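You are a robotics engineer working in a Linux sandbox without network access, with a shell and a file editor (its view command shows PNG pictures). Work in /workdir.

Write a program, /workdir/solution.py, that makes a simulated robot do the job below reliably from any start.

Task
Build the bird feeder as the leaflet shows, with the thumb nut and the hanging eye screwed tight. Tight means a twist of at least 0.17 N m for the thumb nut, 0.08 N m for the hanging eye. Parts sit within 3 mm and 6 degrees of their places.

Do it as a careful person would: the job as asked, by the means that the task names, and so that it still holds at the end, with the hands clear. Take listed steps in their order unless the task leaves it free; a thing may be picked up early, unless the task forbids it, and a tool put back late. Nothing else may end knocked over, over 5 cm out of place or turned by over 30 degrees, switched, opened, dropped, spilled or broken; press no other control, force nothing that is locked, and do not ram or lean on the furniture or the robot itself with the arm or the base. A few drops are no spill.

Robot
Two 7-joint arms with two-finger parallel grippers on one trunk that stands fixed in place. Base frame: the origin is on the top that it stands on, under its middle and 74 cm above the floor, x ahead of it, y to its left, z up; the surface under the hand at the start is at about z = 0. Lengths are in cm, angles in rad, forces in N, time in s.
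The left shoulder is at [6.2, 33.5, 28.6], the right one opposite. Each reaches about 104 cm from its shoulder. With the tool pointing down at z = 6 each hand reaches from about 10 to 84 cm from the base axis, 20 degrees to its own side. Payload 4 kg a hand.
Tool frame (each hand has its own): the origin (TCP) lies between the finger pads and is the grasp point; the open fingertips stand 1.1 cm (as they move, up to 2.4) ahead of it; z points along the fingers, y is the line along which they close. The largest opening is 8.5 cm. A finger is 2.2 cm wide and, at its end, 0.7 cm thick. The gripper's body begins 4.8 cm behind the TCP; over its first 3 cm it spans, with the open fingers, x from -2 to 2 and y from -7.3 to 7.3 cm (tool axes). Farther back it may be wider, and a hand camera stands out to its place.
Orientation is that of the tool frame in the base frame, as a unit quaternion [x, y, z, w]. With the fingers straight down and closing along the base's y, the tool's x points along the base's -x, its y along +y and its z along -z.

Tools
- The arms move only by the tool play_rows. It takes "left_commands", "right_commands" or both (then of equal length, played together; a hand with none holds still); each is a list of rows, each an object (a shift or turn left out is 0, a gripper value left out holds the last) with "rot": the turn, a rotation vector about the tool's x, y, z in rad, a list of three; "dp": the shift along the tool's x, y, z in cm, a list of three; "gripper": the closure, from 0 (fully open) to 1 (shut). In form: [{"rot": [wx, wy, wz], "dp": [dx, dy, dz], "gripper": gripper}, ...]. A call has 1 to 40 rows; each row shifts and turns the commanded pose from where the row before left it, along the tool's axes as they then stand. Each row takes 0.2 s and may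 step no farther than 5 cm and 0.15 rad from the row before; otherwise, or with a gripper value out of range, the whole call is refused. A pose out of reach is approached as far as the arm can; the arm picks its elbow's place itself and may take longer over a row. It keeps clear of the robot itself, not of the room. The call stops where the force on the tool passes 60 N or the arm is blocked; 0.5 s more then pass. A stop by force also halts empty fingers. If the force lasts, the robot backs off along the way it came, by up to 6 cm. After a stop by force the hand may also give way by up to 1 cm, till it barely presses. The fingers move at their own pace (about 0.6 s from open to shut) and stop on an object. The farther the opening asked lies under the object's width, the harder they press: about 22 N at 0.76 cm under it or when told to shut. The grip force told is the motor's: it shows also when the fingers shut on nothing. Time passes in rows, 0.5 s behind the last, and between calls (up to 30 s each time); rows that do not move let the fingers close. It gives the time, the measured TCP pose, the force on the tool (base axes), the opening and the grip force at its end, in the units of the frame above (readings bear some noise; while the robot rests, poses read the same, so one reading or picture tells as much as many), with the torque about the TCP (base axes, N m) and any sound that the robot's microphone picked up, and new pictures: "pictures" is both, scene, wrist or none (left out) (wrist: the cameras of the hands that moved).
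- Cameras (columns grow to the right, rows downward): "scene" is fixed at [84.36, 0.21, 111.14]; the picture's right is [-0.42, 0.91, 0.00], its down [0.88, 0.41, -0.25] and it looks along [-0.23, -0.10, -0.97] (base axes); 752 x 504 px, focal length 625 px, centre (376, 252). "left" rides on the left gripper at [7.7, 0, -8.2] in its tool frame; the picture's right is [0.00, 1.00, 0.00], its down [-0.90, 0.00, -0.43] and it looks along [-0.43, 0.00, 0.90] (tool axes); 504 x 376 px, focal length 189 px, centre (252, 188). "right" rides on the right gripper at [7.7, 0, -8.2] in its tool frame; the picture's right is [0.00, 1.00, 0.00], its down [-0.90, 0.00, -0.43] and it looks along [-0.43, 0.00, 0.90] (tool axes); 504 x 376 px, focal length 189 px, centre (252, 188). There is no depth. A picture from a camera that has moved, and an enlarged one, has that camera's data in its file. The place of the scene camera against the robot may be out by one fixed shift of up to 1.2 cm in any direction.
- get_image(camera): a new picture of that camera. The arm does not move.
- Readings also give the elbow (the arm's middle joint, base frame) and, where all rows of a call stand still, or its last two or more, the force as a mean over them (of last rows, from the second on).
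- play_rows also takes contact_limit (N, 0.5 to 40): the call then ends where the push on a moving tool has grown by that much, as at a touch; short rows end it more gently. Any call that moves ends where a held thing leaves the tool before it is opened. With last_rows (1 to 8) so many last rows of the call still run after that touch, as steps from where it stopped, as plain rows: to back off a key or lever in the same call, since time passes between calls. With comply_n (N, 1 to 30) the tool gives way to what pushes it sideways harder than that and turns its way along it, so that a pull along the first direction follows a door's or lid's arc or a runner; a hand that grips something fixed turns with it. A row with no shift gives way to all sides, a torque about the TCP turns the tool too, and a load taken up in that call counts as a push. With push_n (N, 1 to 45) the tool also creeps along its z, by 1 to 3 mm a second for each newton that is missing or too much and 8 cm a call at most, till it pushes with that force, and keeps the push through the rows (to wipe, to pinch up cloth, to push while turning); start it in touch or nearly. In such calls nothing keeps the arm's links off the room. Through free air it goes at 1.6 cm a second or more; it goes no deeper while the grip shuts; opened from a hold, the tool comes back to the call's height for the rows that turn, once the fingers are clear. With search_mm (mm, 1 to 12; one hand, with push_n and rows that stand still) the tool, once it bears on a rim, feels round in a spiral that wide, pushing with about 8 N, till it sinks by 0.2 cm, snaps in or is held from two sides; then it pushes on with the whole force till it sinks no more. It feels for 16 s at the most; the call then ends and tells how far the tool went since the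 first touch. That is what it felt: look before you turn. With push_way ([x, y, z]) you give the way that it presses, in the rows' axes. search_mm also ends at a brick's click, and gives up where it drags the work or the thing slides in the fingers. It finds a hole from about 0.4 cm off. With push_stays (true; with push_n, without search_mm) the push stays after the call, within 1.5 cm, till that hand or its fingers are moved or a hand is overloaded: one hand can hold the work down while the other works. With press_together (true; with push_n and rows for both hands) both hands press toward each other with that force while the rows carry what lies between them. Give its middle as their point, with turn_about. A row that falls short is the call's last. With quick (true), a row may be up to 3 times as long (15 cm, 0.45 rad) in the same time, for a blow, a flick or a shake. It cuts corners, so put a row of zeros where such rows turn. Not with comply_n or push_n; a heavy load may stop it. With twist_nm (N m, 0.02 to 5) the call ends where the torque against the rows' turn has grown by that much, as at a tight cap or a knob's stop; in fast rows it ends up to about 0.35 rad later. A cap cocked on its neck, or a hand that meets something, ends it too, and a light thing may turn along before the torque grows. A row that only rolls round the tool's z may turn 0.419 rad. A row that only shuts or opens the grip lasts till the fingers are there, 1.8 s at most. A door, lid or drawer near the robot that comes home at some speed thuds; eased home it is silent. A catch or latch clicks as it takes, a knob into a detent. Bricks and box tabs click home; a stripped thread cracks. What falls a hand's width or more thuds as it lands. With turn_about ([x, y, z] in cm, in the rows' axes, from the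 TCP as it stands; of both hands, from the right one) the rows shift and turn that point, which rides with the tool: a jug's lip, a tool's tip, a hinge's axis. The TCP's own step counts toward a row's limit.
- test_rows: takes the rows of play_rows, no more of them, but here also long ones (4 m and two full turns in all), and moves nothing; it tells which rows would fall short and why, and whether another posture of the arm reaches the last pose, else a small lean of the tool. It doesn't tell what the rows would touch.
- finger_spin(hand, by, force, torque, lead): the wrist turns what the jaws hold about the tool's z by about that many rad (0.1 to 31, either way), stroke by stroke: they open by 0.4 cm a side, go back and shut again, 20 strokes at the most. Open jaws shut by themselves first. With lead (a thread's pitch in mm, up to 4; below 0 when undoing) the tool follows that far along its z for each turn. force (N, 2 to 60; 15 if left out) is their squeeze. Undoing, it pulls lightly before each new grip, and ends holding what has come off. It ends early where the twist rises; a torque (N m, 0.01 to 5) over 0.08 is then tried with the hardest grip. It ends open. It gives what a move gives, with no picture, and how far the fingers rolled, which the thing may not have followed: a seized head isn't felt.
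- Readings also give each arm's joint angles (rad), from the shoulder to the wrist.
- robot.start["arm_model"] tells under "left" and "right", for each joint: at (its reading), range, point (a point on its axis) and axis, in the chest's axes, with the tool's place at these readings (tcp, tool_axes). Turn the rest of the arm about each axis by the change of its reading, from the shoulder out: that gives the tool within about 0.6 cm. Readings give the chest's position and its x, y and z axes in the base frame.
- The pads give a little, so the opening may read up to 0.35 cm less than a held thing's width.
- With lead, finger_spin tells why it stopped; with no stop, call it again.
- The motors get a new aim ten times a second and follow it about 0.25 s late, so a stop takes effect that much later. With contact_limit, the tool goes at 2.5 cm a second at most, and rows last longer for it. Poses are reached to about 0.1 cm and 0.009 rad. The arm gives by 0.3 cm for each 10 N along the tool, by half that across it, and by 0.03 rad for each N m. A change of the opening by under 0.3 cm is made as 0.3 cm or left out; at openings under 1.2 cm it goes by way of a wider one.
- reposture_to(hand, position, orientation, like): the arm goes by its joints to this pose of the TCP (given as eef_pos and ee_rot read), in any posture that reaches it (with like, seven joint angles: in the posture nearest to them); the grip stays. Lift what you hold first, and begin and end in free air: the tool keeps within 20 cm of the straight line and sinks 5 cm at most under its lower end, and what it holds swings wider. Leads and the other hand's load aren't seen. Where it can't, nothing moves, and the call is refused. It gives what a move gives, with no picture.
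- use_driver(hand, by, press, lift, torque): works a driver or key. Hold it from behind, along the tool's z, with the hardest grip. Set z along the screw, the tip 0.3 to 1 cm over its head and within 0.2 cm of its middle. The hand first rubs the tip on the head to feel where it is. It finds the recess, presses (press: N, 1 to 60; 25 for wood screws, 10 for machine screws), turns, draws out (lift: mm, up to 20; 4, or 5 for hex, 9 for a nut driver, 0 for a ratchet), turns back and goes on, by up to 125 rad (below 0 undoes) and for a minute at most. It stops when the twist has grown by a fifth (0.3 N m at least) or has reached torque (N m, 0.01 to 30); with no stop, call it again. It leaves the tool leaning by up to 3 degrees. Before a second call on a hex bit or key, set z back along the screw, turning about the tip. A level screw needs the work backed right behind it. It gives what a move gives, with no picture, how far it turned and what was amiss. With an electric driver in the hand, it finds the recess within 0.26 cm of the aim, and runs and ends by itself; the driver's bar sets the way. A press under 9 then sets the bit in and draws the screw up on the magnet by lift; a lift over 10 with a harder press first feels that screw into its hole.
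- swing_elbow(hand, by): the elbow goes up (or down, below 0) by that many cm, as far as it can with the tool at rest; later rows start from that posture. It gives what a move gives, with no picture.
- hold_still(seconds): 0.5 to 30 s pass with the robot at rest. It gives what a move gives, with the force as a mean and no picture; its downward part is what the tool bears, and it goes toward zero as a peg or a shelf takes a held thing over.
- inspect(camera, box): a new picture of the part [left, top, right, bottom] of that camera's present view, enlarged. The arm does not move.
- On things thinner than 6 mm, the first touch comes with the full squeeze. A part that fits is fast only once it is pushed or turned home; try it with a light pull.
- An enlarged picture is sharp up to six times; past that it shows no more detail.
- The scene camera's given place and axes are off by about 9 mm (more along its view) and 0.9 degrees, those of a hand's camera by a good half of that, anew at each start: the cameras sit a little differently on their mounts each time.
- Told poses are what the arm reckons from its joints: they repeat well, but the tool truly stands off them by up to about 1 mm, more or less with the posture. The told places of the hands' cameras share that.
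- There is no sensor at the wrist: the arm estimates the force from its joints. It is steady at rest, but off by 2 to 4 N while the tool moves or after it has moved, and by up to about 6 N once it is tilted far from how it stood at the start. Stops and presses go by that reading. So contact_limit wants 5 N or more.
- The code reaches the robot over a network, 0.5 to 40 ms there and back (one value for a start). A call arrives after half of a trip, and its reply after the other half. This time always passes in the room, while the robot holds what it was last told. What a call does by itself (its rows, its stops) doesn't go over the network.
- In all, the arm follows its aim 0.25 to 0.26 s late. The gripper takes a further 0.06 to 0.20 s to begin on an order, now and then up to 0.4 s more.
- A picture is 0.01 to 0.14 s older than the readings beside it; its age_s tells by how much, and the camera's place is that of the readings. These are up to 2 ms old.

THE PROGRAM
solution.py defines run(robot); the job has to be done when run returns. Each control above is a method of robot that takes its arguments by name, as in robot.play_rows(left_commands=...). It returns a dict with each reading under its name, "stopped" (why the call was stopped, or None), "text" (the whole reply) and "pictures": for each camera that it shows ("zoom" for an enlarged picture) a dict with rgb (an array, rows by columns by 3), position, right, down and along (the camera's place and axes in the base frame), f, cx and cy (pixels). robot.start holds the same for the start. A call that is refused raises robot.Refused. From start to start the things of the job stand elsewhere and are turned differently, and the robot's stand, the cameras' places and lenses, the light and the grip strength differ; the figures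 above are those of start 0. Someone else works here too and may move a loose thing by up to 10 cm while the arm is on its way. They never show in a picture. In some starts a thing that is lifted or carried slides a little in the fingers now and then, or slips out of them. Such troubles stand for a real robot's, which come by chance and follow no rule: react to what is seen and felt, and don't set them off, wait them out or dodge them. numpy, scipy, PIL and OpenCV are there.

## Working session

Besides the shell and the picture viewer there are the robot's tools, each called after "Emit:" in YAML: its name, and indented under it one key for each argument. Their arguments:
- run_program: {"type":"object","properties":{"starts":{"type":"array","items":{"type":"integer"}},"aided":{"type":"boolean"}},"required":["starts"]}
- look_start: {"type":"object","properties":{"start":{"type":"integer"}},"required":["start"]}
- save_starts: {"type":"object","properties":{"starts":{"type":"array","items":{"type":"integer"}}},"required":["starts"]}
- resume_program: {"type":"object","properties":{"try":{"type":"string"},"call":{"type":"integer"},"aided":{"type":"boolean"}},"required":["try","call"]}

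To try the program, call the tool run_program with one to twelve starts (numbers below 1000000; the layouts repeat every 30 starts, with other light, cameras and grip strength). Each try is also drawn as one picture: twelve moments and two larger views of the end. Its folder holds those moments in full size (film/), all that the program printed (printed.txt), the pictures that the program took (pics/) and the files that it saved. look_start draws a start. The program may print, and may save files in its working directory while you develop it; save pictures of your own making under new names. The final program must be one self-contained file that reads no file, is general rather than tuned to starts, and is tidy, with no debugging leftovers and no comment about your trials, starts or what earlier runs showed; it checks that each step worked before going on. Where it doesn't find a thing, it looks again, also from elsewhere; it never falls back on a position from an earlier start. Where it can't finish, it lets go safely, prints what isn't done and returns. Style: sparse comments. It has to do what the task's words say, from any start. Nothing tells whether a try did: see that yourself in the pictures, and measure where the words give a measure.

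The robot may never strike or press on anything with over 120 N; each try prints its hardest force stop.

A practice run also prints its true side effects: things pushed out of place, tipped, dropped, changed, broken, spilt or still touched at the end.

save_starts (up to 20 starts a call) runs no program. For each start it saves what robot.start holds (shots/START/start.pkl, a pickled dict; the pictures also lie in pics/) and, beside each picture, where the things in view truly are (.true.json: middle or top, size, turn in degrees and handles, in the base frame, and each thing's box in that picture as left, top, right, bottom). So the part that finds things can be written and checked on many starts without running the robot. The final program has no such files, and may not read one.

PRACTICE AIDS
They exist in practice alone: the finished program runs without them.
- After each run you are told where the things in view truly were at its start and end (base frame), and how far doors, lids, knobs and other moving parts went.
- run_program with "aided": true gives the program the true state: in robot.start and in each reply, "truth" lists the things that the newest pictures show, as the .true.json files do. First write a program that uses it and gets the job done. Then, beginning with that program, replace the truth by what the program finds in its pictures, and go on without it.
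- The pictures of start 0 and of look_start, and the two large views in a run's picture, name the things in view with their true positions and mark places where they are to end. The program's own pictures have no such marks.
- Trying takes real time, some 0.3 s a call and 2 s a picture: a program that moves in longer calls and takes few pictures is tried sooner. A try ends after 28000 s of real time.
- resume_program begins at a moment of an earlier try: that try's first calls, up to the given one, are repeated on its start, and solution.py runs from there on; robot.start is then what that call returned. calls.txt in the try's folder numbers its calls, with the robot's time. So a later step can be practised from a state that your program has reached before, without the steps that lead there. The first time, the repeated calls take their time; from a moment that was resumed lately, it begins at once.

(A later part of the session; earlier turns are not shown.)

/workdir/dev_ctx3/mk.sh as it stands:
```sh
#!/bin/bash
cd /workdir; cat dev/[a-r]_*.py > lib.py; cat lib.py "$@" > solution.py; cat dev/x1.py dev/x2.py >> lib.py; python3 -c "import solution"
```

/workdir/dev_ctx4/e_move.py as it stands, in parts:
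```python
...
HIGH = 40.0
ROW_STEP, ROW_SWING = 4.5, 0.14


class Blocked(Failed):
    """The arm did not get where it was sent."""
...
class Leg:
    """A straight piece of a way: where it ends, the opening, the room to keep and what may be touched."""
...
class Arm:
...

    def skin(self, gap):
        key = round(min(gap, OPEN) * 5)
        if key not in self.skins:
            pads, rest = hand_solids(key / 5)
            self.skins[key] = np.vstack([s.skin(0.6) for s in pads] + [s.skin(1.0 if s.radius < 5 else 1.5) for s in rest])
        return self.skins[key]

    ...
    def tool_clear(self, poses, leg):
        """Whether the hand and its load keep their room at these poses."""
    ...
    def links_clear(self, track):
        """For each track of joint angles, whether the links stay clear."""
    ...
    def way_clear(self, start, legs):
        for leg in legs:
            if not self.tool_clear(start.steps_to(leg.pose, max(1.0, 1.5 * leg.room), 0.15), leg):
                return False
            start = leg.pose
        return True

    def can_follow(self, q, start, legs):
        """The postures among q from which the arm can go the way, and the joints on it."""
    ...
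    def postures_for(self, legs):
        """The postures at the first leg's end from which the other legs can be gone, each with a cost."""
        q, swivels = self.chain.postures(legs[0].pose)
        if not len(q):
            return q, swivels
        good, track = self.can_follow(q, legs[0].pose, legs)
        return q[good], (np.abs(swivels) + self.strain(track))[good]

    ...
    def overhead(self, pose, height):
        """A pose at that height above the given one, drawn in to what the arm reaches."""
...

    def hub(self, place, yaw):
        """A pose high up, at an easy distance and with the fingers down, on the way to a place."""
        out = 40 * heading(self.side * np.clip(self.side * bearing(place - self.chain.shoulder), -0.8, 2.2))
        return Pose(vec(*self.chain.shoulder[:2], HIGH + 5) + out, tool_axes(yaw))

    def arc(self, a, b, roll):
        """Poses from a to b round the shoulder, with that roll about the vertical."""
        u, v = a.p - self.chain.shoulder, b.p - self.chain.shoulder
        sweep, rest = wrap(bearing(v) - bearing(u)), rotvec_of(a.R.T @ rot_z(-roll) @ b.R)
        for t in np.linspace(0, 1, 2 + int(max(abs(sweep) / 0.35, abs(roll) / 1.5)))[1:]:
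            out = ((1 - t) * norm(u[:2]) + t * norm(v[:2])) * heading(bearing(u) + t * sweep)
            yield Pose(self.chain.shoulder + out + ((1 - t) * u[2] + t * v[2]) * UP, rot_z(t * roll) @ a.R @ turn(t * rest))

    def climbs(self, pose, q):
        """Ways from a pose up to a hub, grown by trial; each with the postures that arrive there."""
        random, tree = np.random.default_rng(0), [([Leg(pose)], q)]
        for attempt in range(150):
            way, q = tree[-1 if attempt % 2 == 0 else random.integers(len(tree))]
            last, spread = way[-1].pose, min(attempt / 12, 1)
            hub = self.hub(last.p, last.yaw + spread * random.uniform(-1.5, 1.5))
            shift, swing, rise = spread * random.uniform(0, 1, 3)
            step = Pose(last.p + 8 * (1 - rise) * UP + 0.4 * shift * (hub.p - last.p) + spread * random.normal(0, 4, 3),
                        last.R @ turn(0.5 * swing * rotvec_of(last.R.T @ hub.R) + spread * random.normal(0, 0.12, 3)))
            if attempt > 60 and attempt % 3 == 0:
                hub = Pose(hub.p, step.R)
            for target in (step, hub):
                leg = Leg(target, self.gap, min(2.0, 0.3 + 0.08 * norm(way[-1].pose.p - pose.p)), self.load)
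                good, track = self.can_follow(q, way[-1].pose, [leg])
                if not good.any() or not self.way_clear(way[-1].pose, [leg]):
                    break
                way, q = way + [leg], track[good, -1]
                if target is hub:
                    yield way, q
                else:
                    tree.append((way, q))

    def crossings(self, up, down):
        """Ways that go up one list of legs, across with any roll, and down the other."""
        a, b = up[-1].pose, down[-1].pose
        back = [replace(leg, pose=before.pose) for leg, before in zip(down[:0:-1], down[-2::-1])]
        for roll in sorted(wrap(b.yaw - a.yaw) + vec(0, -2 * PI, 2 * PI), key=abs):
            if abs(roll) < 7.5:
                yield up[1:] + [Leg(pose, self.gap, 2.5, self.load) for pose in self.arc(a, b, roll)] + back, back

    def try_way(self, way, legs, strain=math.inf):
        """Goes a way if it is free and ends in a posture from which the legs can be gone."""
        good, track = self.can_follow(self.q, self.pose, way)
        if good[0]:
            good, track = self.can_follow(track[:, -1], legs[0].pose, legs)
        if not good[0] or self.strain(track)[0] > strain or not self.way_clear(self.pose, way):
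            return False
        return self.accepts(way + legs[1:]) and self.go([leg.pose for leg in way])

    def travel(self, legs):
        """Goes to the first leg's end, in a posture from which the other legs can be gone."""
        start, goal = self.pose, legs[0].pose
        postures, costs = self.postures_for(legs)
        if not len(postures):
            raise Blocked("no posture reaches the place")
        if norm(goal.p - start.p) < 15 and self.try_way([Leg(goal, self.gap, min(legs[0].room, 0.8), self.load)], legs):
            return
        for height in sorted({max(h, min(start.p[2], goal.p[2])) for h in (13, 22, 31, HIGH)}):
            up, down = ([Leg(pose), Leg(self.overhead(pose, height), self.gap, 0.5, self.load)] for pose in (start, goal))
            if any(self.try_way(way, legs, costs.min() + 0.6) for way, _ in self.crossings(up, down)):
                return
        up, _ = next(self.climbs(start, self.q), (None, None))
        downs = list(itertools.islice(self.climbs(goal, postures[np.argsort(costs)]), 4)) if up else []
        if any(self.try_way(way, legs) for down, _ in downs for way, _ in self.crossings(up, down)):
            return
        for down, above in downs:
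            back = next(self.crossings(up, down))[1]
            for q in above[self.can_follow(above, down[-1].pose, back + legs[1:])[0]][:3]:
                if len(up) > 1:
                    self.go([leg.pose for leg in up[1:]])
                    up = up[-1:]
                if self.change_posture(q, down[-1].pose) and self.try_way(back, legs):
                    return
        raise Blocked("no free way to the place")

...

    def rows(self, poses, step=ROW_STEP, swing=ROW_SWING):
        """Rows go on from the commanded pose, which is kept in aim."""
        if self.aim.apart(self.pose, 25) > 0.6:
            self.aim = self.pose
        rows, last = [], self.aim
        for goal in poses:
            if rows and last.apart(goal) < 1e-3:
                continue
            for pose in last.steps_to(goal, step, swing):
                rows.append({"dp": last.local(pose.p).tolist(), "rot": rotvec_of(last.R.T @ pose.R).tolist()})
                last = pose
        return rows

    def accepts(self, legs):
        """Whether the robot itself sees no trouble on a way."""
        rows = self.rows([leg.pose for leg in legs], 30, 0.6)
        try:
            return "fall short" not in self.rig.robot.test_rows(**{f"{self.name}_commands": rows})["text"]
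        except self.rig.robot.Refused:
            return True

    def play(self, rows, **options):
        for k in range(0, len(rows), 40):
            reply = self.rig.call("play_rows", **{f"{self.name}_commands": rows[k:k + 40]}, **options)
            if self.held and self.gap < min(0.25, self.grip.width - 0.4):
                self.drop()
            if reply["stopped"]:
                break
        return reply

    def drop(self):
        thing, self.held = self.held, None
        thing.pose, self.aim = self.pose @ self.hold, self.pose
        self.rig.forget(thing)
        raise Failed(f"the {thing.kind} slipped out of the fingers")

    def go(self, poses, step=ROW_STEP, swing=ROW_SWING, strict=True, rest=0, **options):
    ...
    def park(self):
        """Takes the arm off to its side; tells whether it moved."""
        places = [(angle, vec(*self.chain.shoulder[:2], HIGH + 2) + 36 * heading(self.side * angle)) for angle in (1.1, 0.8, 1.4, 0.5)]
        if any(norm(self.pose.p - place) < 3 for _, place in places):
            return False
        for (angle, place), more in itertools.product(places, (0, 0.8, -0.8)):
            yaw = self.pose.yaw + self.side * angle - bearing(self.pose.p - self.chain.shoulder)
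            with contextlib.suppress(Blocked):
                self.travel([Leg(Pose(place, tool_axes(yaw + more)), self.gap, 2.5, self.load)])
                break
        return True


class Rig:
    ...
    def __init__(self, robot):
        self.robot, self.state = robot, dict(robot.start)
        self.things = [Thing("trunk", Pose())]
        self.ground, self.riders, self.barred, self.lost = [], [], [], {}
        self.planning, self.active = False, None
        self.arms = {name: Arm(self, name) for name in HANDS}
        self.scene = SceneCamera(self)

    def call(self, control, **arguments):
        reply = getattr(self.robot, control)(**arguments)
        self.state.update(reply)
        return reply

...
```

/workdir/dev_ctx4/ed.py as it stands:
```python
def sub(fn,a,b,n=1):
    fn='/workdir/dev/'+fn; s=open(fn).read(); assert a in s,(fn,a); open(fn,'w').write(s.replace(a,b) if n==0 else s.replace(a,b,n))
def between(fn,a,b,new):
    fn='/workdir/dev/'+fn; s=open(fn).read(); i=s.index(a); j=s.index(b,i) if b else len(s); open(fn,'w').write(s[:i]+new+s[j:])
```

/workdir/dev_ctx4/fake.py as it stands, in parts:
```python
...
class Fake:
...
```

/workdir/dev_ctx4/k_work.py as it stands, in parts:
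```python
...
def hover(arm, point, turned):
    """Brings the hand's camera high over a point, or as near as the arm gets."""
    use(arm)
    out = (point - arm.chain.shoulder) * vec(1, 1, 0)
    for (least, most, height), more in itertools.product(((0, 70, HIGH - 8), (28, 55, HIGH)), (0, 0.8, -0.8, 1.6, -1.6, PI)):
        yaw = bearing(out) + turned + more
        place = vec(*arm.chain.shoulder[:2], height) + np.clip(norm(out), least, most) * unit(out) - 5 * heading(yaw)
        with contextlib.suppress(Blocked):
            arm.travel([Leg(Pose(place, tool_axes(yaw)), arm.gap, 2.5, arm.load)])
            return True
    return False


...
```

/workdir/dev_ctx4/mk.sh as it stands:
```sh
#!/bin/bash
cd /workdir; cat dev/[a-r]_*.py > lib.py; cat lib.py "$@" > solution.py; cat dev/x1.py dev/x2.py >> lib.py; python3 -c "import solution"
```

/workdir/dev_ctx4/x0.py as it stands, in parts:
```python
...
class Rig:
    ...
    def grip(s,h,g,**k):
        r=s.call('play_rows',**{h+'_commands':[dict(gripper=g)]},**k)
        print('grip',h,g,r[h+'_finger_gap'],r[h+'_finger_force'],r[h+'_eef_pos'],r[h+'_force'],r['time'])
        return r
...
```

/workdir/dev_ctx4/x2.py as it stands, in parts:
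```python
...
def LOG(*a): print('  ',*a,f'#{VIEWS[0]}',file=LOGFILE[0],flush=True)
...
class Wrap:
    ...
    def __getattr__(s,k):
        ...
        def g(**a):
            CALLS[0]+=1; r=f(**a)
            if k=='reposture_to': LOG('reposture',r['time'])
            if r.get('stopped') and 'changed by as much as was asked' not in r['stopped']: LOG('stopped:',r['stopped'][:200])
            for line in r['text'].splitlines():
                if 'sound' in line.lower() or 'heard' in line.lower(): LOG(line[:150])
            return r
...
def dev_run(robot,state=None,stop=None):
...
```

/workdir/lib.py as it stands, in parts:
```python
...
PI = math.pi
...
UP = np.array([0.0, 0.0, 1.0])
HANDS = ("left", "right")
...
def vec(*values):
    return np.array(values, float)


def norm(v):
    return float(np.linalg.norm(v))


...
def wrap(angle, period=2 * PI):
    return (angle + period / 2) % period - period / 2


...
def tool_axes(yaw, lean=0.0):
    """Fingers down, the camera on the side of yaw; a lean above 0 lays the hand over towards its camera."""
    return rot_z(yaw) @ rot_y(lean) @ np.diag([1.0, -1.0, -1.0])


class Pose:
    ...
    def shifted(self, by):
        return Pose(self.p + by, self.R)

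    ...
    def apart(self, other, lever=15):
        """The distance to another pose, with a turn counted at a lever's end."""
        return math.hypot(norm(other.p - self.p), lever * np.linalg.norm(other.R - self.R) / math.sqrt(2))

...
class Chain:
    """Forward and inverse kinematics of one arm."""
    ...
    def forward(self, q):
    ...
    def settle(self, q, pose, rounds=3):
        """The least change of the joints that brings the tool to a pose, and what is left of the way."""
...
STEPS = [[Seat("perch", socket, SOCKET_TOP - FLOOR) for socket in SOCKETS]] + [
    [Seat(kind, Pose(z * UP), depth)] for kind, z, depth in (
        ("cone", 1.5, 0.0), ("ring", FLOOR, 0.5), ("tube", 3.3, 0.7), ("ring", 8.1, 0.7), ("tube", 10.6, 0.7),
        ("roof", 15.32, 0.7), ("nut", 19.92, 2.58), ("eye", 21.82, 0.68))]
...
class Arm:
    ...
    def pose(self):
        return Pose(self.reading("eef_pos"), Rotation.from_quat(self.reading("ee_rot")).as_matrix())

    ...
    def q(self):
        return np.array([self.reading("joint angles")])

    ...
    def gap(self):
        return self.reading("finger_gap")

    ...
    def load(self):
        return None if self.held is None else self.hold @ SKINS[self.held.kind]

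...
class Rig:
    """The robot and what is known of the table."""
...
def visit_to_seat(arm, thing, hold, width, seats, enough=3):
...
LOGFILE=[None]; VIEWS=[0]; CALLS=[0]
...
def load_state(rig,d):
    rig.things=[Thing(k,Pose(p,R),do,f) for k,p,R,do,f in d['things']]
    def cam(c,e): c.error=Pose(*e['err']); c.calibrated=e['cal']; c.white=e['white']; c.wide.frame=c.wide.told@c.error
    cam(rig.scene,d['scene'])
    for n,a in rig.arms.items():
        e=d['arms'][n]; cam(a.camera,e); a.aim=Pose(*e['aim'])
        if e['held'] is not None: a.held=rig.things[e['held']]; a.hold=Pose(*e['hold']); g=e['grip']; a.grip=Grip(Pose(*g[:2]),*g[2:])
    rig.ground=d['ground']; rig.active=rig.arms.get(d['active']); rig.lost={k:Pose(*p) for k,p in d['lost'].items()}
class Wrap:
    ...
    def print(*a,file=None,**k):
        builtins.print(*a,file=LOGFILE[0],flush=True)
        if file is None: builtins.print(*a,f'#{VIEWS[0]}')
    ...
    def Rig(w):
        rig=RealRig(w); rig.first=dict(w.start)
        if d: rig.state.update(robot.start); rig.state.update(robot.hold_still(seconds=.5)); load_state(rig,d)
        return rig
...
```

View /workdir/runs/026_start3/film.png

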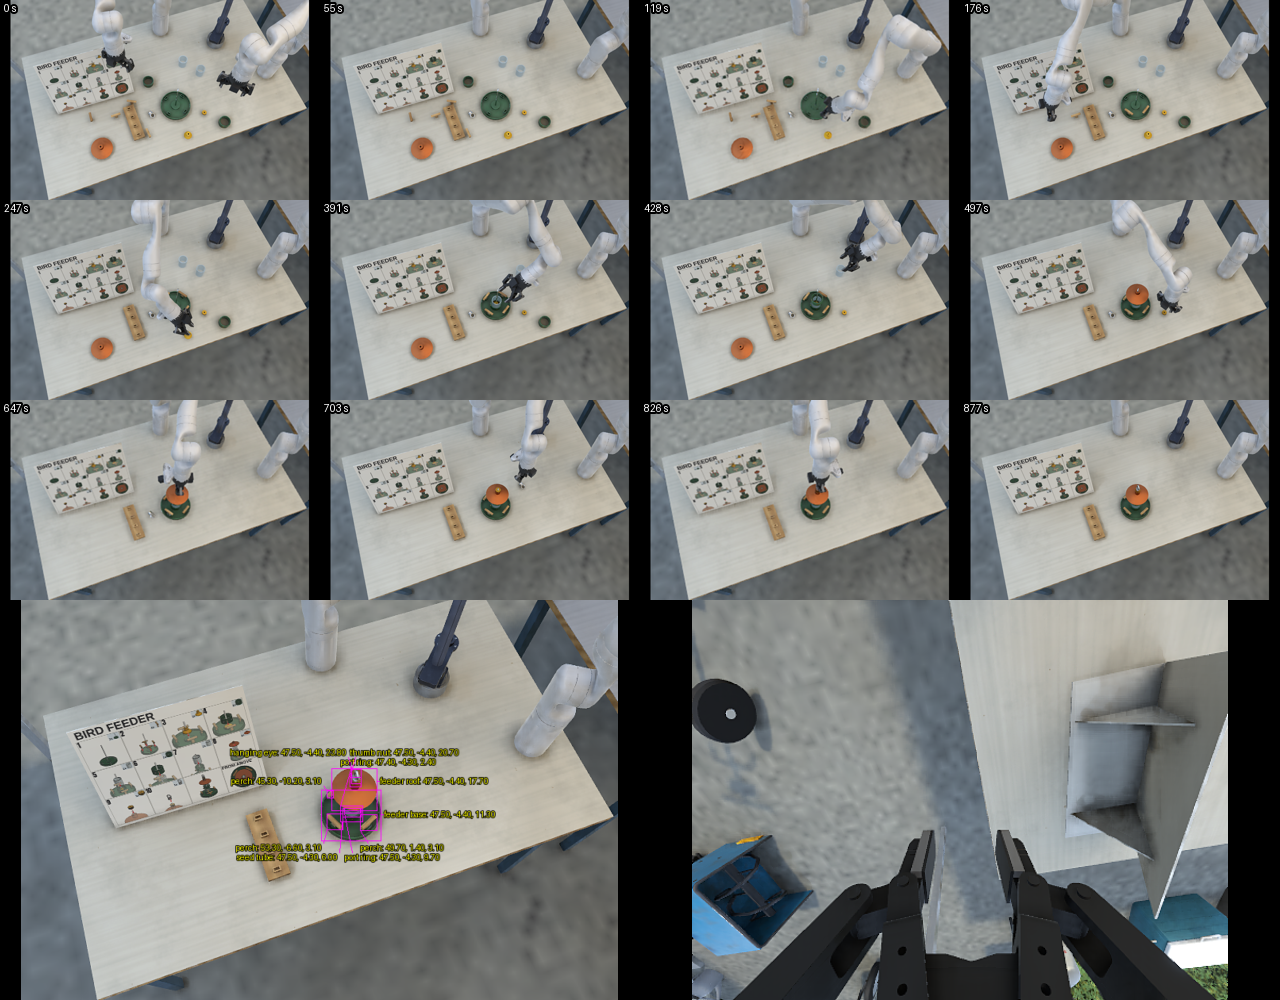

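```bash
cd /workdir/runs; for s in 0 2 4; do echo == $s; grep -v -e confirm -e spots 026_start$s/log.txt | cut -c1-170 | grep -v -e '^ *hold' -e '^ *base' -e '^ *lower' -e '^ *closed' -e '^ *loose' -e port | uniq | tail -22; done; cat ../dev/fake.py; cat ../tmp/plan.py; cat ../tmp/rp.py
```

```text
== 0
   -- call 232 t 198.8 #63
   LAY [30. 12.  0.] #63
Setback: no free way to the place.
   -- call 245 t 204.1 #63
   LAY [30. 12.  0.] #63
Setback: no free way to the place.
   -- call 258 t 206.6 #63
   LAY [30. 12.  0.] #63
Setback: no free way to the place.
   -- call 271 t 209.3 #63
   LAY [30. 12.  0.] #63
Setback: no free way to the place.
   -- call 284 t 211.9 #63
   LAY [30. 12.  0.] #63
Setback: no free way to the place.
   -- call 297 t 214.5 #63
   LAY [30. 12.  0.] #63
Setback: no free way to the place.
   -- call 310 t 216.8 #63
   LAY [30. 12.  0.] #63
Setback: no free way to the place.
Stopped: no free way to the place. Not done: perch, perch, perch, cone, ring, tube, ring, tube, roof, nut, eye
== 2
   LAY [27.  9.  0.] #178
Setback: no free way to the place.
   -- call 451 t 564.4 #178
   LAY [27.  9.  0.] #178
Setback: no free way to the place.
   -- call 464 t 566.8 #178
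   LAY [27.  9.  0.] #178
Setback: no free way to the place.
   -- call 477 t 569.5 #178
   LAY [27.  9.  0.] #178
Setback: no free way to the place.
   -- call 490 t 572.9 #178
   LAY [27.  9.  0.] #178
Setback: no free way to the place.
   -- call 503 t 576.6 #178
   LAY [27.  9.  0.] #178
Setback: no free way to the place.
   -- call 516 t 580.9 #178
   LAY [27.  9.  0.] #178
Setback: no free way to the place.
Stopped: no free way to the place. Not done: roof, nut, eye
Setback: no free way to the place.
== 4
Setback: no way to take the perch is free.
   -- call 152 t 194.3 #78
Setback: no way to take the perch is free.
   -- call 153 t 194.3 #79
Setback: no way to take the perch is free.
   -- call 154 t 194.3 #80
Setback: no way to take the perch is free.
   -- call 155 t 194.3 #81
Setback: no way to take the perch is free.
   -- call 156 t 194.3 #82
Setback: no way to take the perch is free.
   -- call 157 t 194.3 #83
Setback: no way to take the perch is free.
   -- call 158 t 194.3 #84
Setback: no way to take the perch is free.
   -- call 159 t 194.3 #85
Setback: no way to take the perch is free.
   -- call 160 t 194.3 #86
Setback: no way to take the perch is free.
   -- call 161 t 194.3 #87
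Setback: no way to take the perch is free.
Stopped: no way to take the perch is free. Not done: perch, perch, cone, ring, tube, ring, tube, roof, nut, eye
"""Kinematic stand-in for the robot."""
from lib import *
class Fake:
    class Refused(Exception): pass
    def __init__(s,n):
        s.start=pickle.load(open(f'/workdir/shots/{n}/start.pkl','rb')); st=s.start
        s.ch={h:Chain(st['arm_model'][h],np.array(st['chest position'])) for h in HANDS}
        s.aim={h:Pose(st[h+'_eef_pos'],Rotation.from_quat(st[h+'_ee_rot']).as_matrix()) for h in HANDS}
        s.q={h:s.ch[h].settle(np.array([st[h+'_joint angles']]),s.aim[h])[0] for h in HANDS}; s.gap={h:8.5 for h in HANDS}; s.t=0; s.rep=0; s.short=0
    def reply(s,stopped=None,text=''):
        d=dict(time=s.t,stopped=stopped,text=text)
        for h in HANDS:
            _,_,p,R=s.ch[h].forward(s.q[h]); d.update({h+'_eef_pos':p[0],h+'_ee_rot':Rotation.from_matrix(R[0]).as_quat(),h+'_joint angles':s.q[h][0],h+'_finger_gap':s.gap[h]})
        return d
    def go(s,h,rows):
        q,aim,gap,ch=s.q[h],s.aim[h],s.gap[h],s.ch[h]; short=False
        for r in rows:
            to=aim@Pose(r.get('dp',(0,0,0)),turn(r.get('rot',(0,0,0))))
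            for p in aim.steps_to(to,2.5,.07):
                q,left=ch.settle(q,p,2)
                if ch.room(q)[0]<0 or left[0]>.004: short=True; q=np.clip(q,ch.low,ch.high)
            aim=to
            if 'gripper' in r: gap=8.53*(1-r['gripper'])
        return q,aim,gap,short
    def play_rows(s,**k):
        st=None
        for h in HANDS:
            if h+'_commands' in k:
                s.q[h],s.aim[h],s.gap[h],short=s.go(h,k[h+'_commands']); s.t+=.5+.2*len(k[h+'_commands'])
                if short: st='fell short'; s.short+=1
        return s.reply(st)
    def get_image(s,camera): return dict(pictures={camera:s.start['pictures'][camera]})
    def inspect(s,camera,box):
        p=dict(s.start['pictures'][camera]); H,W=p['rgb'].shape[:2]; l,t,r,b=box; k=min(W/(r-l),2.); s.zooms=getattr(s,'zooms',0)+1
        p['rgb']=cv2.resize(p['rgb'][t:b,l:r],None,fx=k,fy=k,interpolation=cv2.INTER_CUBIC); p['f']*=k; p['cx']=(p['cx']-l)*k; p['cy']=(p['cy']-t)*k
        return dict(pictures=dict(zoom=p))
    def test_rows(s,**k):
        return dict(text='fall short' if any(s.go(h,k[h+'_commands'])[3] for h in HANDS if h+'_commands' in k) else 'ok')
    def reposture_to(s,hand,position,orientation,like):
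        s.aim[hand]=Pose(position,Rotation.from_quat(orientation).as_matrix()); s.q[hand]=s.ch[hand].settle(np.array([like]),s.aim[hand])[0]; s.t+=10; s.rep+=1
        return s.reply()
import sys; sys.path[:0]=['/workdir','/workdir/dev']
from fake import *
class Stop(Exception): pass
def do(v,s):
    a=v.arm
    if rig.active is not a: a.other.park()
    rig.active=a; r=F.rep
    try: a.travel(v.legs); a.set_gap(v.legs[0].gap); a.go([l.pose for l in v.legs[1:]])
    except Blocked as e: raise Stop(s+f'[{e} {v.thing.kind} {v.legs[0].pose.p.round()}]')
    return s+'*'*(F.rep-r)
for n in map(int,sys.argv[1:]):
    F=Fake(n); rig=Rig(F); rig.things+=truth_of(n); t0=time.time(); out=[]; rig.ground=[t.centre[:2] for t in rig.things[1:]]
    try:
      for seats in STEPS:
        k=seats[0].kind; seats=list(seats)
        while seats:
            s=k[:2]+':'
            for it in range(5):
                P=Planner(rig,seats)
                try: v=P.choose([t for t in rig.of_kind(k) if not t.fitted])
                except Failed as e:
                    s+='FAIL'; th=([t for t in rig.of_kind(k) if not t.fitted]+[Thing(k,Pose())])[0]; s+=str(th.centre.round()); th.fitted=True; th.pose=rig.base.pose@seats.pop().pose; break
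                a=v.arm; s+=a.name[0]; h=v.grip.tool.inverse(); s=do(v,s); a.held,a.hold,a.grip=v.thing,h,v.grip; a.set_gap(v.grip.width)
                if a.pose.apart(v.tool)<1: a.go([v.legs[0].pose],strict=False)
                w=v.grip.final and visit_to_seat(a,v.thing,h,v.grip.width,seats)
                if w: s=do(w,s+'>'); a.held=None; v.thing.pose=w.place; v.thing.fitted=True; seats.remove(w.seat); break
                with rig.supposing(): w=P.relay(a,v.thing,h,v.grip)
                if not w: s+='NORELAY'; a.held=None; continue
                s=do(w,s+('^' if w.place.tilt<.1 else '_')); a.held=None; v.thing.pose=w.place; a.go([w.legs[0].pose],strict=False)
            else: s+='LOOP'; seats.pop()
            out.append(s)
    except Stop as e: out.append(str(e))
    print(n,' '.join(out),'sim',round(F.t),'cpu',round(time.time()-t0),flush=True)
import sys,glob; sys.path[:0]=['/workdir','/workdir/dev']
from fake import *
import lib
lib.LOGFILE[0]=sys.stdout
def rig_at(run,k):
    d=glob.glob('/workdir/runs/'+run.replace('_','_start'))[0]; v=recorded(f'{d}/v_{k:03d}.pkl'); rig=Rig(Fake(int(run.split('_')[1])%30)); rig.things=v.things
    c=rig.scene if v.name=='scene' else rig.arms[v.name].camera; c.calibrated=True; c.wide.frame=v.frame; c.view=lambda *a,**k:v
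    return rig,c,v
if __name__=='__main__':
  for run,k in(('025_13',40),('025_23',39)):
    rig,c,v=rig_at(run,k); T=[t for t in truth_of(int(run[4:])) if t.kind=='perch' and (t.pose.p[2]>.2)][0]; print(show(T.pose))
    h=rig.of_kind('holder')[0]; t0=time.time()
    print([(round(s,2),g.centre.round(1)) for s,g in [c.guesses(v,'perch',h.pose@vec(0,y,3),3.5)[0] for y in(-7.5,-2.5,2.5,7.5)]],time.time()-t0)
    t=c.confirm(c.guesses(v,'perch',T.centre,3.5)[0][1]); print(t and show(t.pose))
    w=recorded(f'/workdir/runs/{run.replace("_","_start")}/v_025.pkl')
    print('wide',[(round(s,2),g.centre.round(1)) for s,g in [c.guesses(w,'perch',h.pose@vec(0,y,3),3.5)[0] for y in(-7.5,-2.5,2.5,7.5)]])
```

```bash
cd /workdir/runs; ls 026_start0 | grep state | head -30 | tr '\n' ' '; grep -v -e confirm -e spots 026_start0/log.txt | cut -c1-170 | grep -v -e '^ *hold' -e '^ *base' -e '^ *lower' -e '^ *closed' -e '^ *loose' -e port | head -24; grep -n -B4 -A1 'no free' 026_start2/log.txt | cut -c1-150| head -50; sed -n 1,400p 026_start0/calls.txt | sed -n 105,135p | cut -c1-220
```

```text
state_068.pkl state_083.pkl state_097.pkl state_116.pkl state_129.pkl state_141.pkl state_154.pkl state_167.pkl state_180.pkl state_193.pkl state_206.pkl state_219.pkl state_232.pkl state_245.pkl state_258.pkl state_271.pkl state_284.pkl state_297.pkl state_310.pkl    leaflet 0.76 #2
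   reposture 30.1 #2
   cal right base 5 0.46 [-0.24 -0.47 -0.98] [ 47.464 -17.117  -0.   ] yaw -42.92 tilt [0. 0.] 47.1 #13
   scene 0.88 [-2.73 -0.92 -0.6 ] #17
   leaflet 0.77 #18
   reposture 83.9 #31
   cal left base 5 0.47 [ 0.    0.21 -0.79] [ 47.428 -17.249  -0.   ] yaw -43.02 tilt [0. 0.] 100.8 #42
   -- call 68 t 100.8 #42
   TAKE perch left [68.  5.  4.] 100.8 #43
   -- call 83 t 119.0 #50
   after 0.86 [-0.06  0.05 -0.02] 0.3 t 135.7 #56
   -- call 97 t 135.7 #56
   TAKE perch right [ 85. -30.   4.] 135.7 #57
   reposture 157.2 #57
   -- call 116 t 173.8 #63
Setback: no free way to the place.
   -- call 129 t 177.9 #63
Setback: no free way to the place.
   -- call 141 t 180.0 #63
Setback: no free way to the place.
   -- call 154 t 182.5 #63
   LAY [30. 12.  0.] #63
Setback: no free way to the place.
   -- call 167 t 185.1 #63
144-   loose tube 0.76 [-0.   -0.04  0.08] #134
145-   closed 5.01 0.77 [-0.05  0.09 -0.09] #135
146-   hold 0.83 [-0.03  0.01 -0.06] [-0.1  0.6  0.2] 5.01 #136
147-   -- call 282 t 383.2 #136
148:Setback: no free way to the place.
149-   -- call 295 t 388.1 #136
150:Setback: no free way to the place.
151-   -- call 308 t 390.7 #136
--
193-   reposture 513.3 #171
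194-   reposture 514.2 #171
195-   reposture 528.7 #171
196-   reposture 529.5 #171
197:Setback: no free way to the place.
198-   -- call 395 t 529.5 #171
--
204-   closed 2.35 0.73 [ 0.04 -0.03  0.1 ] #177
205-   hold 0.71 [-0.03  0.01 -0.  ] [-0.1 -0.   0.1] 2.35 #178
206-   -- call 412 t 554.2 #178
207-   LAY [27.  9.  0.] #178
208:Setback: no free way to the place.
209-   -- call 425 t 559.3 #178
210-   LAY [27.  9.  0.] #178
211:Setback: no free way to the place.
212-   -- call 438 t 562.0 #178
213-   LAY [27.  9.  0.] #178
214:Setback: no free way to the place.
215-   -- call 451 t 564.4 #178
216-   LAY [27.  9.  0.] #178
217:Setback: no free way to the place.
218-   -- call 464 t 566.8 #178
219-   LAY [27.  9.  0.] #178
220:Setback: no free way to the place.
221-   -- call 477 t 569.5 #178
222-   LAY [27.  9.  0.] #178
223:Setback: no free way to the place.
224-   -- call 490 t 572.9 #178
225-   LAY [27.  9.  0.] #178
226:Setback: no free way to the place.
227-   -- call 503 t 576.6 #178
228-   LAY [27.  9.  0.] #178
229:Setback: no free way to the place.
230-   -- call 516 t 580.9 #178
231-   LAY [27.  9.  0.] #178
232:Setback: no free way to the place.
233:Stopped: no free way to the place. Not done: roof, nut, eye
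234:Setback: no free way to the place.
235:Setback: no free way to the place.
236:Setback: no free way to the place.
105 166.4 s play_rows
106 166.4 s get_image
107 166.5 s get_image
108 166.8 s inspect
109 167.8 s play_rows
110 170.3 s play_rows
111 170.3 s inspect
112 172.1 s play_rows
113 172.1 s inspect
114 173.8 s play_rows
115 173.8 s inspect
116 177.9 s play_rows
117 180.0 s play_rows
118 182.5 s play_rows
119 185.1 s play_rows
120 187.6 s play_rows
121 191.3 s play_rows
122 193.9 s play_rows
123 196.3 s play_rows
124 198.8 s play_rows
125 204.1 s play_rows
126 206.6 s play_rows
127 209.3 s play_rows
128 211.9 s play_rows
129 214.5 s play_rows
130 216.8 s play_rows
131 219.3 s play_rows
132 220.0 s test_rows
133 225.9 s play_rows
134 225.9 s get_image
135 226.0 s get_image
```

```bash
cd /workdir; head -3 runs/026_start0/calls.txt; sed -n 64,69p runs/026_start0/calls.txt; cat > /tmp/e.py <<'E'
import sys; sys.path.insert(0,'/workdir/dev')
from ed import *
sub('x2.py',"""            CALLS[0]+=1; r=f(**a)
""","""            try: r=f(**a)
            except s.r.Refused as e: LOG('REFUSED',k,str(e)[:400],a if k!='play_rows' else ''); raise
            CALLS[0]+=1
            if k=='test_rows' and 'fall short' in r['text']: LOG('TEST',r['text'][:400])
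""")
E
python3 /tmp/e.py
cat > dev/t_res.py <<'E'
def run(robot):
    n0=[0]
    def stop(rig,n):
        n0[0]+=1
        if n0[0]>1: raise SystemExit
    dev_run(robot,'/workdir/runs/026_start0/state_116.pkl',stop)
E
bash dev/mk.sh dev/x1.py dev/x2.py dev/t_res.py
```

```text
1 1.4 s play_rows
2 2.3 s play_rows
3 2.3 s test_rows
64 97.9 s inspect
65 97.9 s inspect
66 100.8 s play_rows
67 100.8 s inspect
68 100.8 s inspect
69 101.5 s get_image
```

Emit:
resume_program:
  try: "026_start0"
  call: 115

```text
start 0: the program ran to its end; ended at 180 s after 14 calls; force stops 0; side effects: feeder perch0 is still touched; picture: runs/027_start0/film.png
truly, at the start (base frame, cm): feeder base middle [47.5, -17.2, 11.3], turned -43.0 degrees; perch middle [85.2, -30.1, 2.3], turned -78.0 degrees; perch middle [68.1, 5.2, 2.3], turned -7.0 degrees; perch middle [67.9, -30.4, 2.3], turned 50.0 degrees; perch middle [73.5, -0.9, 2.3], turned 155.0 degrees; seed cone middle [35.8, 0.7, 1.4], turned 155.0 degrees; port ring middle [66.7, -5.0, 1.6], turned -46.0 degrees; seed tube middle [33.3, 25.3, 2.8], turned 78.0 degrees; seed tube middle [54.8, 14.9, 2.8], turned 122.0 degrees; feeder roof middle [80.5, -39.8, 2.3], turned -142.0 degrees; thumb nut middle [47.5, 9.7, 0.8], turned -28.0 degrees; hanging eye middle [57.3, -36.9, 0.8], turned -123.0 degrees; leaflet middle [38.5, -49.9, 13.3], turned 129.0 degrees; perch holder middle [64.3, -20.5, 1.1], turned 135.0 degrees
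truly, at the end (base frame, cm): feeder base middle [47.5, -17.2, 11.3], turned -43.0 degrees; perch middle [45.2, -31.7, 42.6], turned -78.0 degrees; perch middle [47.2, -11.0, 3.1], turned 2.0 degrees; perch middle [67.9, -30.4, 2.3], turned 50.0 degrees; perch middle [73.5, -0.9, 2.3], turned 155.0 degrees; seed cone middle [35.8, 0.7, 1.4], turned 155.0 degrees; port ring middle [66.7, -5.0, 1.6], turned -46.0 degrees; seed tube middle [33.3, 25.3, 2.8], turned 78.0 degrees; port ring middle [14.7, 11.9, 1.6], turned -95.0 degrees; seed tube middle [54.8, 14.9, 2.8], turned 122.0 degrees; feeder roof middle [80.5, -39.8, 2.3], turned -142.0 degrees; thumb nut middle [47.5, 9.7, 0.8], turned -28.0 degrees; hanging eye middle [57.3, -36.9, 0.8], turned -123.0 degrees; leaflet middle [38.5, -49.9, 13.3], turned 129.0 degrees
Setback: no free way to the place. #0
```

```bash
cd /workdir; cut -c1-700 runs/027_start0/log.txt | head -12
```

```text
   -- call 0 t 176.1 #0
   REFUSED reposture_to it found no way there; nothing moved {'hand': 'right', 'position': [45.06529941459998, -24.423350556893986, 45.0], 'orientation': [0.7197366252698431, -0.6942472111900613, 0.0, 0.0], 'like': [0.25622994741020977, 0.21924517913859703, 0.06020120219591248, 1.1498541385346268, -0.013473356760272504, 1.7729216346465042, -1.7350131131631044]} #0
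   REFUSED reposture_to it found no way there; nothing moved {'hand': 'right', 'position': [45.06529941459998, -24.423350556893986, 45.0], 'orientation': [0.7197366252698431, -0.6942472111900613, 0.0, 0.0], 'like': [-0.22053445919453724, 0.2756791524461442, -0.6426823412156878, 1.131561366325074, 0.16756267022015708, 1.7844478723525148, -1.9028319306807255]} #0
   REFUSED reposture_to it found no way there; nothing moved {'hand': 'right', 'position': [45.06529941459998, -24.423350556893986, 45.0], 'orientation': [0.7197366252698431, -0.6942472111900613, 0.0, 0.0], 'like': [0.7710708725102147, 0.25338081197777496, 0.8023223577642588, 1.1690417774775452, -0.1858199009655905, 1.790804348524388, -1.5607592952355573]} #0
   REFUSED reposture_to it found no way there; nothing moved {'hand': 'right', 'position': [45.06529941459998, -24.423350556893986, 45.0], 'orientation': [-0.6752216743454295, 0.7376148659660777, 0.0, 0.0], 'like': [0.26971052920578703, 0.21892017506814757, 0.07894475770392481, 1.1503745663440799, -0.017599442065412852, 1.7729878035509716, -1.8553309335614263]} #0
   REFUSED reposture_to it found no way there; nothing moved {'hand': 'right', 'position': [45.06529941459998, -24.423350556893986, 45.0], 'orientation': [-0.6752216743454295, 0.7376148659660777, 0.0, 0.0], 'like': [-0.20685426266898455, 0.27228554211542966, -0.6201069078030984, 1.132045817439841, 0.16041556266555396, 1.7834735259323673, -2.020683857330103]} #0
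   REFUSED reposture_to it found no way there; nothing moved {'hand': 'right', 'position': [45.06529941459998, -24.423350556893986, 45.0], 'orientation': [-0.6752216743454295, 0.7376148659660777, 0.0, 0.0], 'like': [0.7883322374698791, 0.2570840162351743, 0.8301943998414893, 1.1696141032717433, -0.19364289008687305, 1.7923860194441563, -1.676965777979183]} #0
   REFUSED reposture_to it found no way there; nothing moved {'hand': 'right', 'position': [45.09048286460494, -24.538599796494232, 45.0], 'orientation': [-0.6518921408974186, 0.7583117015028715, 0.0, 0.0], 'like': [0.2589947355293121, 0.21909801782012447, 0.06819605398698832, 1.1500957939603051, -0.015278126242048978, 1.7729252321053743, -1.9170200918596287]} #0
   REFUSED reposture_to it found no way there; nothing moved {'hand': 'right', 'position': [45.09048286460494, -24.538599796494232, 45.0], 'orientation': [-0.6518921408974186, 0.7583117015028715, 0.0, 0.0], 'like': [-0.2148412801290005, 0.2735209319829117, -0.6283871609383607, 1.1318944881857318, 0.16302009778191823, 1.7837937439507066, -2.0824866826271404]} #0
   REFUSED reposture_to it found no way there; nothing moved {'hand': 'right', 'position': [45.09048286460494, -24.538599796494232, 45.0], 'orientation': [-0.6518921408974186, 0.7583117015028715, 0.0, 0.0], 'like': [0.7786413497141663, 0.2556306632934647, 0.8193813372878002, 1.1694280636257237, -0.19067834118658808, 1.7917322106481575, -1.739479553076683]} #0
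   REFUSED reposture_to it found no way there; nothing moved {'hand': 'right', 'position': [45.187909554410155, -25.000789019150996, 45.0], 'orientation': [-0.6945280625662531, 0.7194656144027779, 0.0, 0.0], 'like': [0.23397203067515854, 0.2194650714734228, 0.04980178589227821, 1.1495166009456481, -0.011206895006812202, 1.77291928586092, -1.7937714453558795]} #0
   REFUSED reposture_to it found no way there; nothing moved {'hand': 'right', 'position': [45.187909554410155, -25.000789019150996, 45.0], 'orientation': [-0.6945280625662531, 0.7194656144027779, 0.0, 0.0], 'like': [-0.24158143964471196, 0.27731353611519316, -0.6531531551729058, 1.1312970084077456, 0.1709320088394675, 1.7849483003225695, -1.9623971666531133]} #0
```

```bash
cd /workdir; cat > tmp/st.py <<'E'
import sys,glob; sys.path[:0]=['/workdir','/workdir/dev']
from fake import *
import lib
lib.LOGFILE[0]=sys.stdout
def rig_from(run,call):
    d=pickle.load(open(glob.glob('/workdir/runs/'+run.replace('_','_start'))[0]+f'/state_{call:03d}.pkl','rb'))
    F=Fake(0); F.start=st=d['start']; F.ch={h:Chain(st['arm_model'][h],np.array(st['chest position'])) for h in HANDS}
    rig=Rig(F); rig.state.update(d['state']); load_state(rig,d)
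    for h,a in rig.arms.items(): F.aim[h]=a.aim; F.q[h]=F.ch[h].settle(a.q,a.aim)[0]; F.gap[h]=a.gap
    return rig,F,[STEPS[d['extra'][0]][k] for k in d['extra'][1]]
E
cat > /tmp/a.py <<'E'
import sys; sys.path.insert(0,'/workdir/tmp')
from st import *
for run,c in(('026_0',97),('026_0',116),('026_0',129),('026_2',282),('026_2',295),('026_2',308),('026_2',395),('026_2',425),('026_3',554),('026_3',564)):
    rig,F,seats=rig_from(run,c); a=rig.arms['right']; print(run,c,rig.active.name,rig.active.q.round(2),rig.active.pose.p.round(), rig.active.held and rig.active.held.kind)
print(a.chain.low,a.chain.high)
E
python3 /tmp/a.py; grep -n -i 'reposture' -r runs/*/printed.txt | head
```

```text
026_0 97 left [[ 0.15  0.9  -0.88  1.57 -2.54 -0.7   0.4 ]] [47. -8. 11.] None
026_0 116 right [[ 0.22  1.13  0.69  0.77  2.32 -1.06  0.52]] [ 85. -30.  12.] perch
026_0 129 right [[ 0.66  0.26  0.91  1.18  2.92 -1.8   0.39]] [ 46. -32.  45.] perch
026_2 282 right [[ 0.7   0.78 -0.04  1.66  1.97 -0.69  2.05]] [38. 20. 12.] tube
026_2 295 right [[ 1.59  0.36  1.27  1.16  2.79 -1.85  0.07]] [34. -4. 45.] tube
026_2 308 right [[ 1.55  0.34  1.19  1.16  2.82 -1.84  0.26]] [34. -4. 45.] tube
026_2 395 right [[-2.47 -0.33 -2.14  1.12  2.85 -1.83  2.95]] [ 46. -29.  45.] None
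026_2 425 right [[-2.4  -0.35 -2.03  1.13  2.82 -1.83  0.  ]] [ 46. -29.  45.] roof
026_3 554 right [[ 0.97  0.69  0.02  1.53 -0.01  0.92 -2.68]] [36.  9. 11.] eye
026_3 564 right [[ 0.83  0.22  0.04  1.15 -0.    1.78 -2.53]] [34. -4. 45.] eye
[-3.05433 -2.19911 -3.05433  0.03491 -3.05433 -2.04204 -3.05433] [3.05433 2.19911 3.05433 2.53073 3.05433 2.04204 3.05433]
runs/009_start1/printed.txt:8:   reposture 31.5
runs/009_start1/printed.txt:10:   reposture 46.5
runs/009_start1/printed.txt:21:   reposture 66.8
runs/009_start1/printed.txt:24:   reposture 77.1
runs/009_start1/printed.txt:48:   reposture 138.2
runs/009_start1/printed.txt:50:   reposture 149.0
runs/009_start1/printed.txt:55:   reposture 163.7
runs/009_start1/printed.txt:59:   reposture 177.1
runs/009_start1/printed.txt:68:   reposture 194.0
runs/009_start1/printed.txt:70:   reposture 213.1
```

```bash
cd /workdir; cat > /tmp/e.py <<'E'
import sys; sys.path.insert(0,'/workdir/dev')
from ed import *
between('e_move.py','    def hub(self','    def arc(self','')
between('e_move.py','    def climbs(self','    def try_way(self','''    def crossings(self, start, goal, height):
        """Ways that go up to a height, across with any roll, and down."""
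        a, b = self.overhead(start, height), self.overhead(goal, height)
        for roll in sorted(wrap(b.yaw - a.yaw) + vec(0, -2 * PI, 2 * PI), key=abs):
            if abs(roll) < 7.5:
                yield [self.leg(a, 0.5)] + [self.leg(pose, 2.5) for pose in self.arc(a, b, roll)] + [self.leg(goal, 0.5)]

    def lift(self, pose, q):
        """A free pose as far over the given one as may be, and the postures that arrive there."""
        for height, straight in itertools.product((HIGH, 31, 22, 16), (False, True)):
            leg = self.leg(pose.shifted(max(0, height - pose.p[2]) * UP) if straight else self.overhead(pose, height), 0.3)
            good, track = self.can_follow(q, pose, [leg])
            if good.any() and self.way_clear(pose, [leg]):
                return leg.pose, good, track[good, -1]
        return pose, np.ones(len(q), bool), q

    def route(self, goals):
        """Joint angles that lead, on straight lines, to one of the given postures; grown from both ends."""
        ends = self.chain.forward(np.vstack([self.q, goals]))[2]

        def free(a, b):
            line = np.linspace(a, b, 2 + int(np.abs(b - a) @ LEVERS / 3))
            for track in np.array_split(line, 1 + len(line) // 8):
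                _, _, tcp, R = self.chain.forward(track)
                room = min(3.0, 0.2 + 0.2 * np.linalg.norm(tcp[:, None] - ends, axis=2).min())
                leg = Leg(None, self.gap, room, self.load, table=room)
                if not self.links_clear(track[None])[0] or not self.tool_clear(list(map(Pose, tcp, R)), leg):
                    return False
            return True

        def grow(tree, towards, most):
            way = min(tree, key=lambda way: np.abs(way[-1] - towards) @ LEVERS)
            q = way[-1] + (towards - way[-1]) * min(1, most / max(np.abs(towards - way[-1]) @ LEVERS, 1e-6))
            if free(way[-1], q):
                tree.append(way + [q])
                return tree[-1]
            return None

        way = next(([self.q[0], q] for q in goals if free(self.q[0], q)), None)
        trees, span = ([[self.q[0]]], [[q] for q in goals]), np.vstack([self.q, goals])
        low, high = np.maximum(span.min(0) - 0.9, self.chain.low + 0.25), np.minimum(span.max(0) + 0.9, self.chain.high - 0.25)
        for k in range(0 if way else 600):
            one = grow(trees[k % 2], self.rig.random.uniform(low, high), self.rig.random.uniform(10, 80))
            other = one and grow(trees[1 - k % 2], one[-1], math.inf)
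            if other:
                way = (one + other[-2::-1])[::-1 if k % 2 else 1]
                break
        while way and len(way) > 1:
            way = way[next((k for k in range(len(way) - 1, 1, -1) if free(way[0], way[k])), 1):]
            yield way[0]

    def hop(self, q):
        """Goes by the joints in short hops, so that the robot keeps to the straight line between them."""
        line = np.linspace(self.q[0], q, 2 + int(np.max(np.abs(q - self.q[0]) * np.minimum(LEVERS, 50)) / 30))[1:]
        for q, p, R in zip(line, *self.chain.forward(line)[2:]):
            try:
                self.command("reposture_to", hand=self.name, position=p.tolist(),
                             orientation=Rotation.from_matrix(R).as_quat().tolist(), like=q.tolist())
            except self.rig.robot.Refused:
                return False
            self.aim = self.pose
            LOG('hop', np.round(self.q[0] - q, 2), round(norm(self.pose.p - p), 2))
            if np.abs(self.q[0] - q).max() > 0.3:
                return False
        return True

''')
between('e_move.py','    def travel(self','    def rows(self','''    def travel(self, legs):
        """Goes to the first leg's end, in a posture from which the other legs can be gone."""
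        start, goal = self.pose, legs[0].pose
        postures, costs = self.postures_for(legs)
        if not len(postures):
            raise Blocked("no posture reaches the place")
        if norm(goal.p - start.p) < 15 and self.try_way([self.leg(goal, min(legs[0].room, 0.8))], legs):
            return
        for height in sorted({max(h, min(start.p[2], goal.p[2])) for h in (13, 22, 31, HIGH)}):
            if any(self.try_way(way, legs, costs.min() + 0.6) for way in self.crossings(start, goal, height)):
                return
        above, good, postures = self.lift(goal, postures)
        raised = self.lift(start, self.q)[0]
        if self.accepts([Leg(raised)]):
            self.go([raised], strict=False)
        for _ in range(3):
            order = np.argsort(costs[good] + np.abs(postures - self.q) @ LEVERS / 300 + self.rig.random.uniform(0, 0.3, len(postures)))
            if all(self.hop(q) for q in self.route(postures[order[:3]])) and self.pose.apart(above) < 3:
                if self.try_way([self.leg(above, 0.2), self.leg(goal, 0.3)], legs):
                    return
        raise Blocked("no free way to the place")

''')
sub('e_move.py','''    def skin(self, gap):
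''','''    def leg(self, pose, room):
        return Leg(pose, self.gap, room, self.load)

    def skin(self, gap):
''')
sub('e_move.py','''    def play(self, rows, **options):
        for k in range(0, len(rows), 40):
            reply = self.rig.call("play_rows", **{f"{self.name}_commands": rows[k:k + 40]}, **options)
            if self.held and self.gap < min(0.25, self.grip.width - 0.4):
                self.drop()
            if reply["stopped"]:
''','''    def command(self, control, **arguments):
        reply = self.rig.call(control, **arguments)
        if self.held and self.gap < min(0.25, self.grip.width - 0.4):
            self.drop()
        return reply

    def play(self, rows, **options):
        for k in range(0, len(rows), 40):
            reply = self.command("play_rows", **{f"{self.name}_commands": rows[k:k + 40]}, **options)
            if reply["stopped"]:
''')
sub('e_move.py','ROW_STEP, ROW_SWING = 4.5, 0.14\n','ROW_STEP, ROW_SWING = 4.5, 0.14\nLEVERS = vec(80, 80, 60, 60, 30, 35, 12)\n')
sub('e_move.py','self.planning, self.active = False, None','self.planning, self.active, self.random = False, None, np.random.default_rng(0)')
sub('e_move.py','self.travel([Leg(Pose(place, tool_axes(yaw + more)), self.gap, 2.5, self.load)])','self.travel([self.leg(Pose(place, tool_axes(yaw + more)), 2.5)])')
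sub('k_work.py','arm.travel([Leg(Pose(place, tool_axes(yaw)), arm.gap, 2.5, arm.load)])','arm.travel([arm.leg(Pose(place, tool_axes(yaw)), 2.5)])')
sub('x2.py',"LOG('reposture',r['time'])","pass")
sub('e_move.py',"round(norm(self.pose.p - p), 2))","round(norm(self.pose.p - p), 2), self.rig.state['time'])")
E
python3 /tmp/e.py; bash dev/mk.sh dev/x1.py dev/x2.py dev/t_res.py
cat > /tmp/a.py <<'E'
import sys; sys.path.insert(0,'/workdir/tmp')
from st import *
for run,c in(('026_0',116),('026_2',282),('026_3',554)):
    rig,F,seats=rig_from(run,c); a=rig.active; t0=time.time()
    v=visit_to_seat(a,a.held,a.hold,a.grip.width,seats); a.travel(v.legs); print(a.q.round(2),time.time()-t0)
E
python3 /tmp/a.py
```

```text
   hop [-0.  0. -0. -0. -0. -0. -0.] 0.0 11.9 #0
   hop [-0.  0. -0. -0. -0.  0.  0.] 0.0 21.9 #0
   hop [ 0. -0.  0.  0.  0.  0. -0.] 0.0 31.9 #0
   hop [0. 0. 0. 0. 0. 0. 0.] 0.0 41.9 #0
[[ 0.38  0.58  0.63  1.9  -0.84  1.04 -0.8 ]] 0.48526906967163086
   hop [ 0.  0.  0. -0.  0.  0. -0.] 0.0 11.9 #0
   hop [0. 0. 0. 0. 0. 0. 0.] 0.0 21.9 #0
   hop [ 0.  0.  0.  0. -0. -0.  0.] 0.0 31.9 #0
   hop [-0. -0.  0. -0.  0.  0. -0.] 0.0 41.9 #0
[[ 0.22  0.52  0.    1.34 -0.79  1.31 -1.43]] 0.6485238075256348
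   hop [-0. -0.  0.  0.  0. -0. -0.] 0.0 11.9 #0
   hop [-0. -0.  0. -0.  0.  0.  0.] 0.0 21.9 #0
   hop [ 0.  0. -0.  0. -0. -0.  0.] 0.0 31.9 #0
   hop [ 0.  0. -0.  0.  0.  0.  0.] 0.0 41.9 #0
   hop [0. 0. 0. 0. 0. 0. 0.] 0.0 51.9 #0
[[ 1.17  0.61  1.09  1.18  2.61 -1.64  1.2 ]] 0.7692651748657227
```

Emit:
resume_program:
  try: "026_start0"
  call: 115

```text
start 0: the program ran to its end; ended at 182 s after 7 calls; force stops 0; side effects: feeder perch0 is still touched; picture: runs/028_start0/film.png
truly, at the start (base frame, cm): feeder base middle [47.5, -17.2, 11.3], turned -43.0 degrees; perch middle [85.2, -30.1, 2.3], turned -78.0 degrees; perch middle [68.1, 5.2, 2.3], turned -7.0 degrees; perch middle [67.9, -30.4, 2.3], turned 50.0 degrees; perch middle [73.5, -0.9, 2.3], turned 155.0 degrees; seed cone middle [35.8, 0.7, 1.4], turned 155.0 degrees; port ring middle [66.7, -5.0, 1.6], turned -46.0 degrees; seed tube middle [33.3, 25.3, 2.8], turned 78.0 degrees; seed tube middle [54.8, 14.9, 2.8], turned 122.0 degrees; feeder roof middle [80.5, -39.8, 2.3], turned -142.0 degrees; thumb nut middle [47.5, 9.7, 0.8], turned -28.0 degrees; hanging eye middle [57.3, -36.9, 0.8], turned -123.0 degrees; leaflet middle [38.5, -49.9, 13.3], turned 129.0 degrees; perch holder middle [64.3, -20.5, 1.1], turned 135.0 degrees
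truly, at the end (base frame, cm): feeder base middle [47.5, -17.2, 11.3], turned -43.0 degrees; perch middle [88.9, -23.3, 62.9], turned -88.0 degrees; perch middle [47.2, -11.0, 3.1], turned 2.0 degrees; perch middle [67.9, -30.4, 2.3], turned 50.0 degrees; perch middle [73.5, -0.9, 2.3], turned 155.0 degrees; seed cone middle [35.8, 0.7, 1.4], turned 155.0 degrees; port ring middle [66.7, -5.0, 1.6], turned -46.0 degrees; seed tube middle [33.3, 25.3, 2.8], turned 78.0 degrees; port ring middle [14.7, 11.9, 1.6], turned -95.0 degrees; seed tube middle [54.8, 14.9, 2.8], turned 122.0 degrees; feeder roof middle [80.5, -39.8, 2.3], turned -142.0 degrees; thumb nut middle [47.5, 9.7, 0.8], turned -28.0 degrees; hanging eye middle [57.3, -36.9, 0.8], turned -123.0 degrees
Setback: no free way to the place. #0
```

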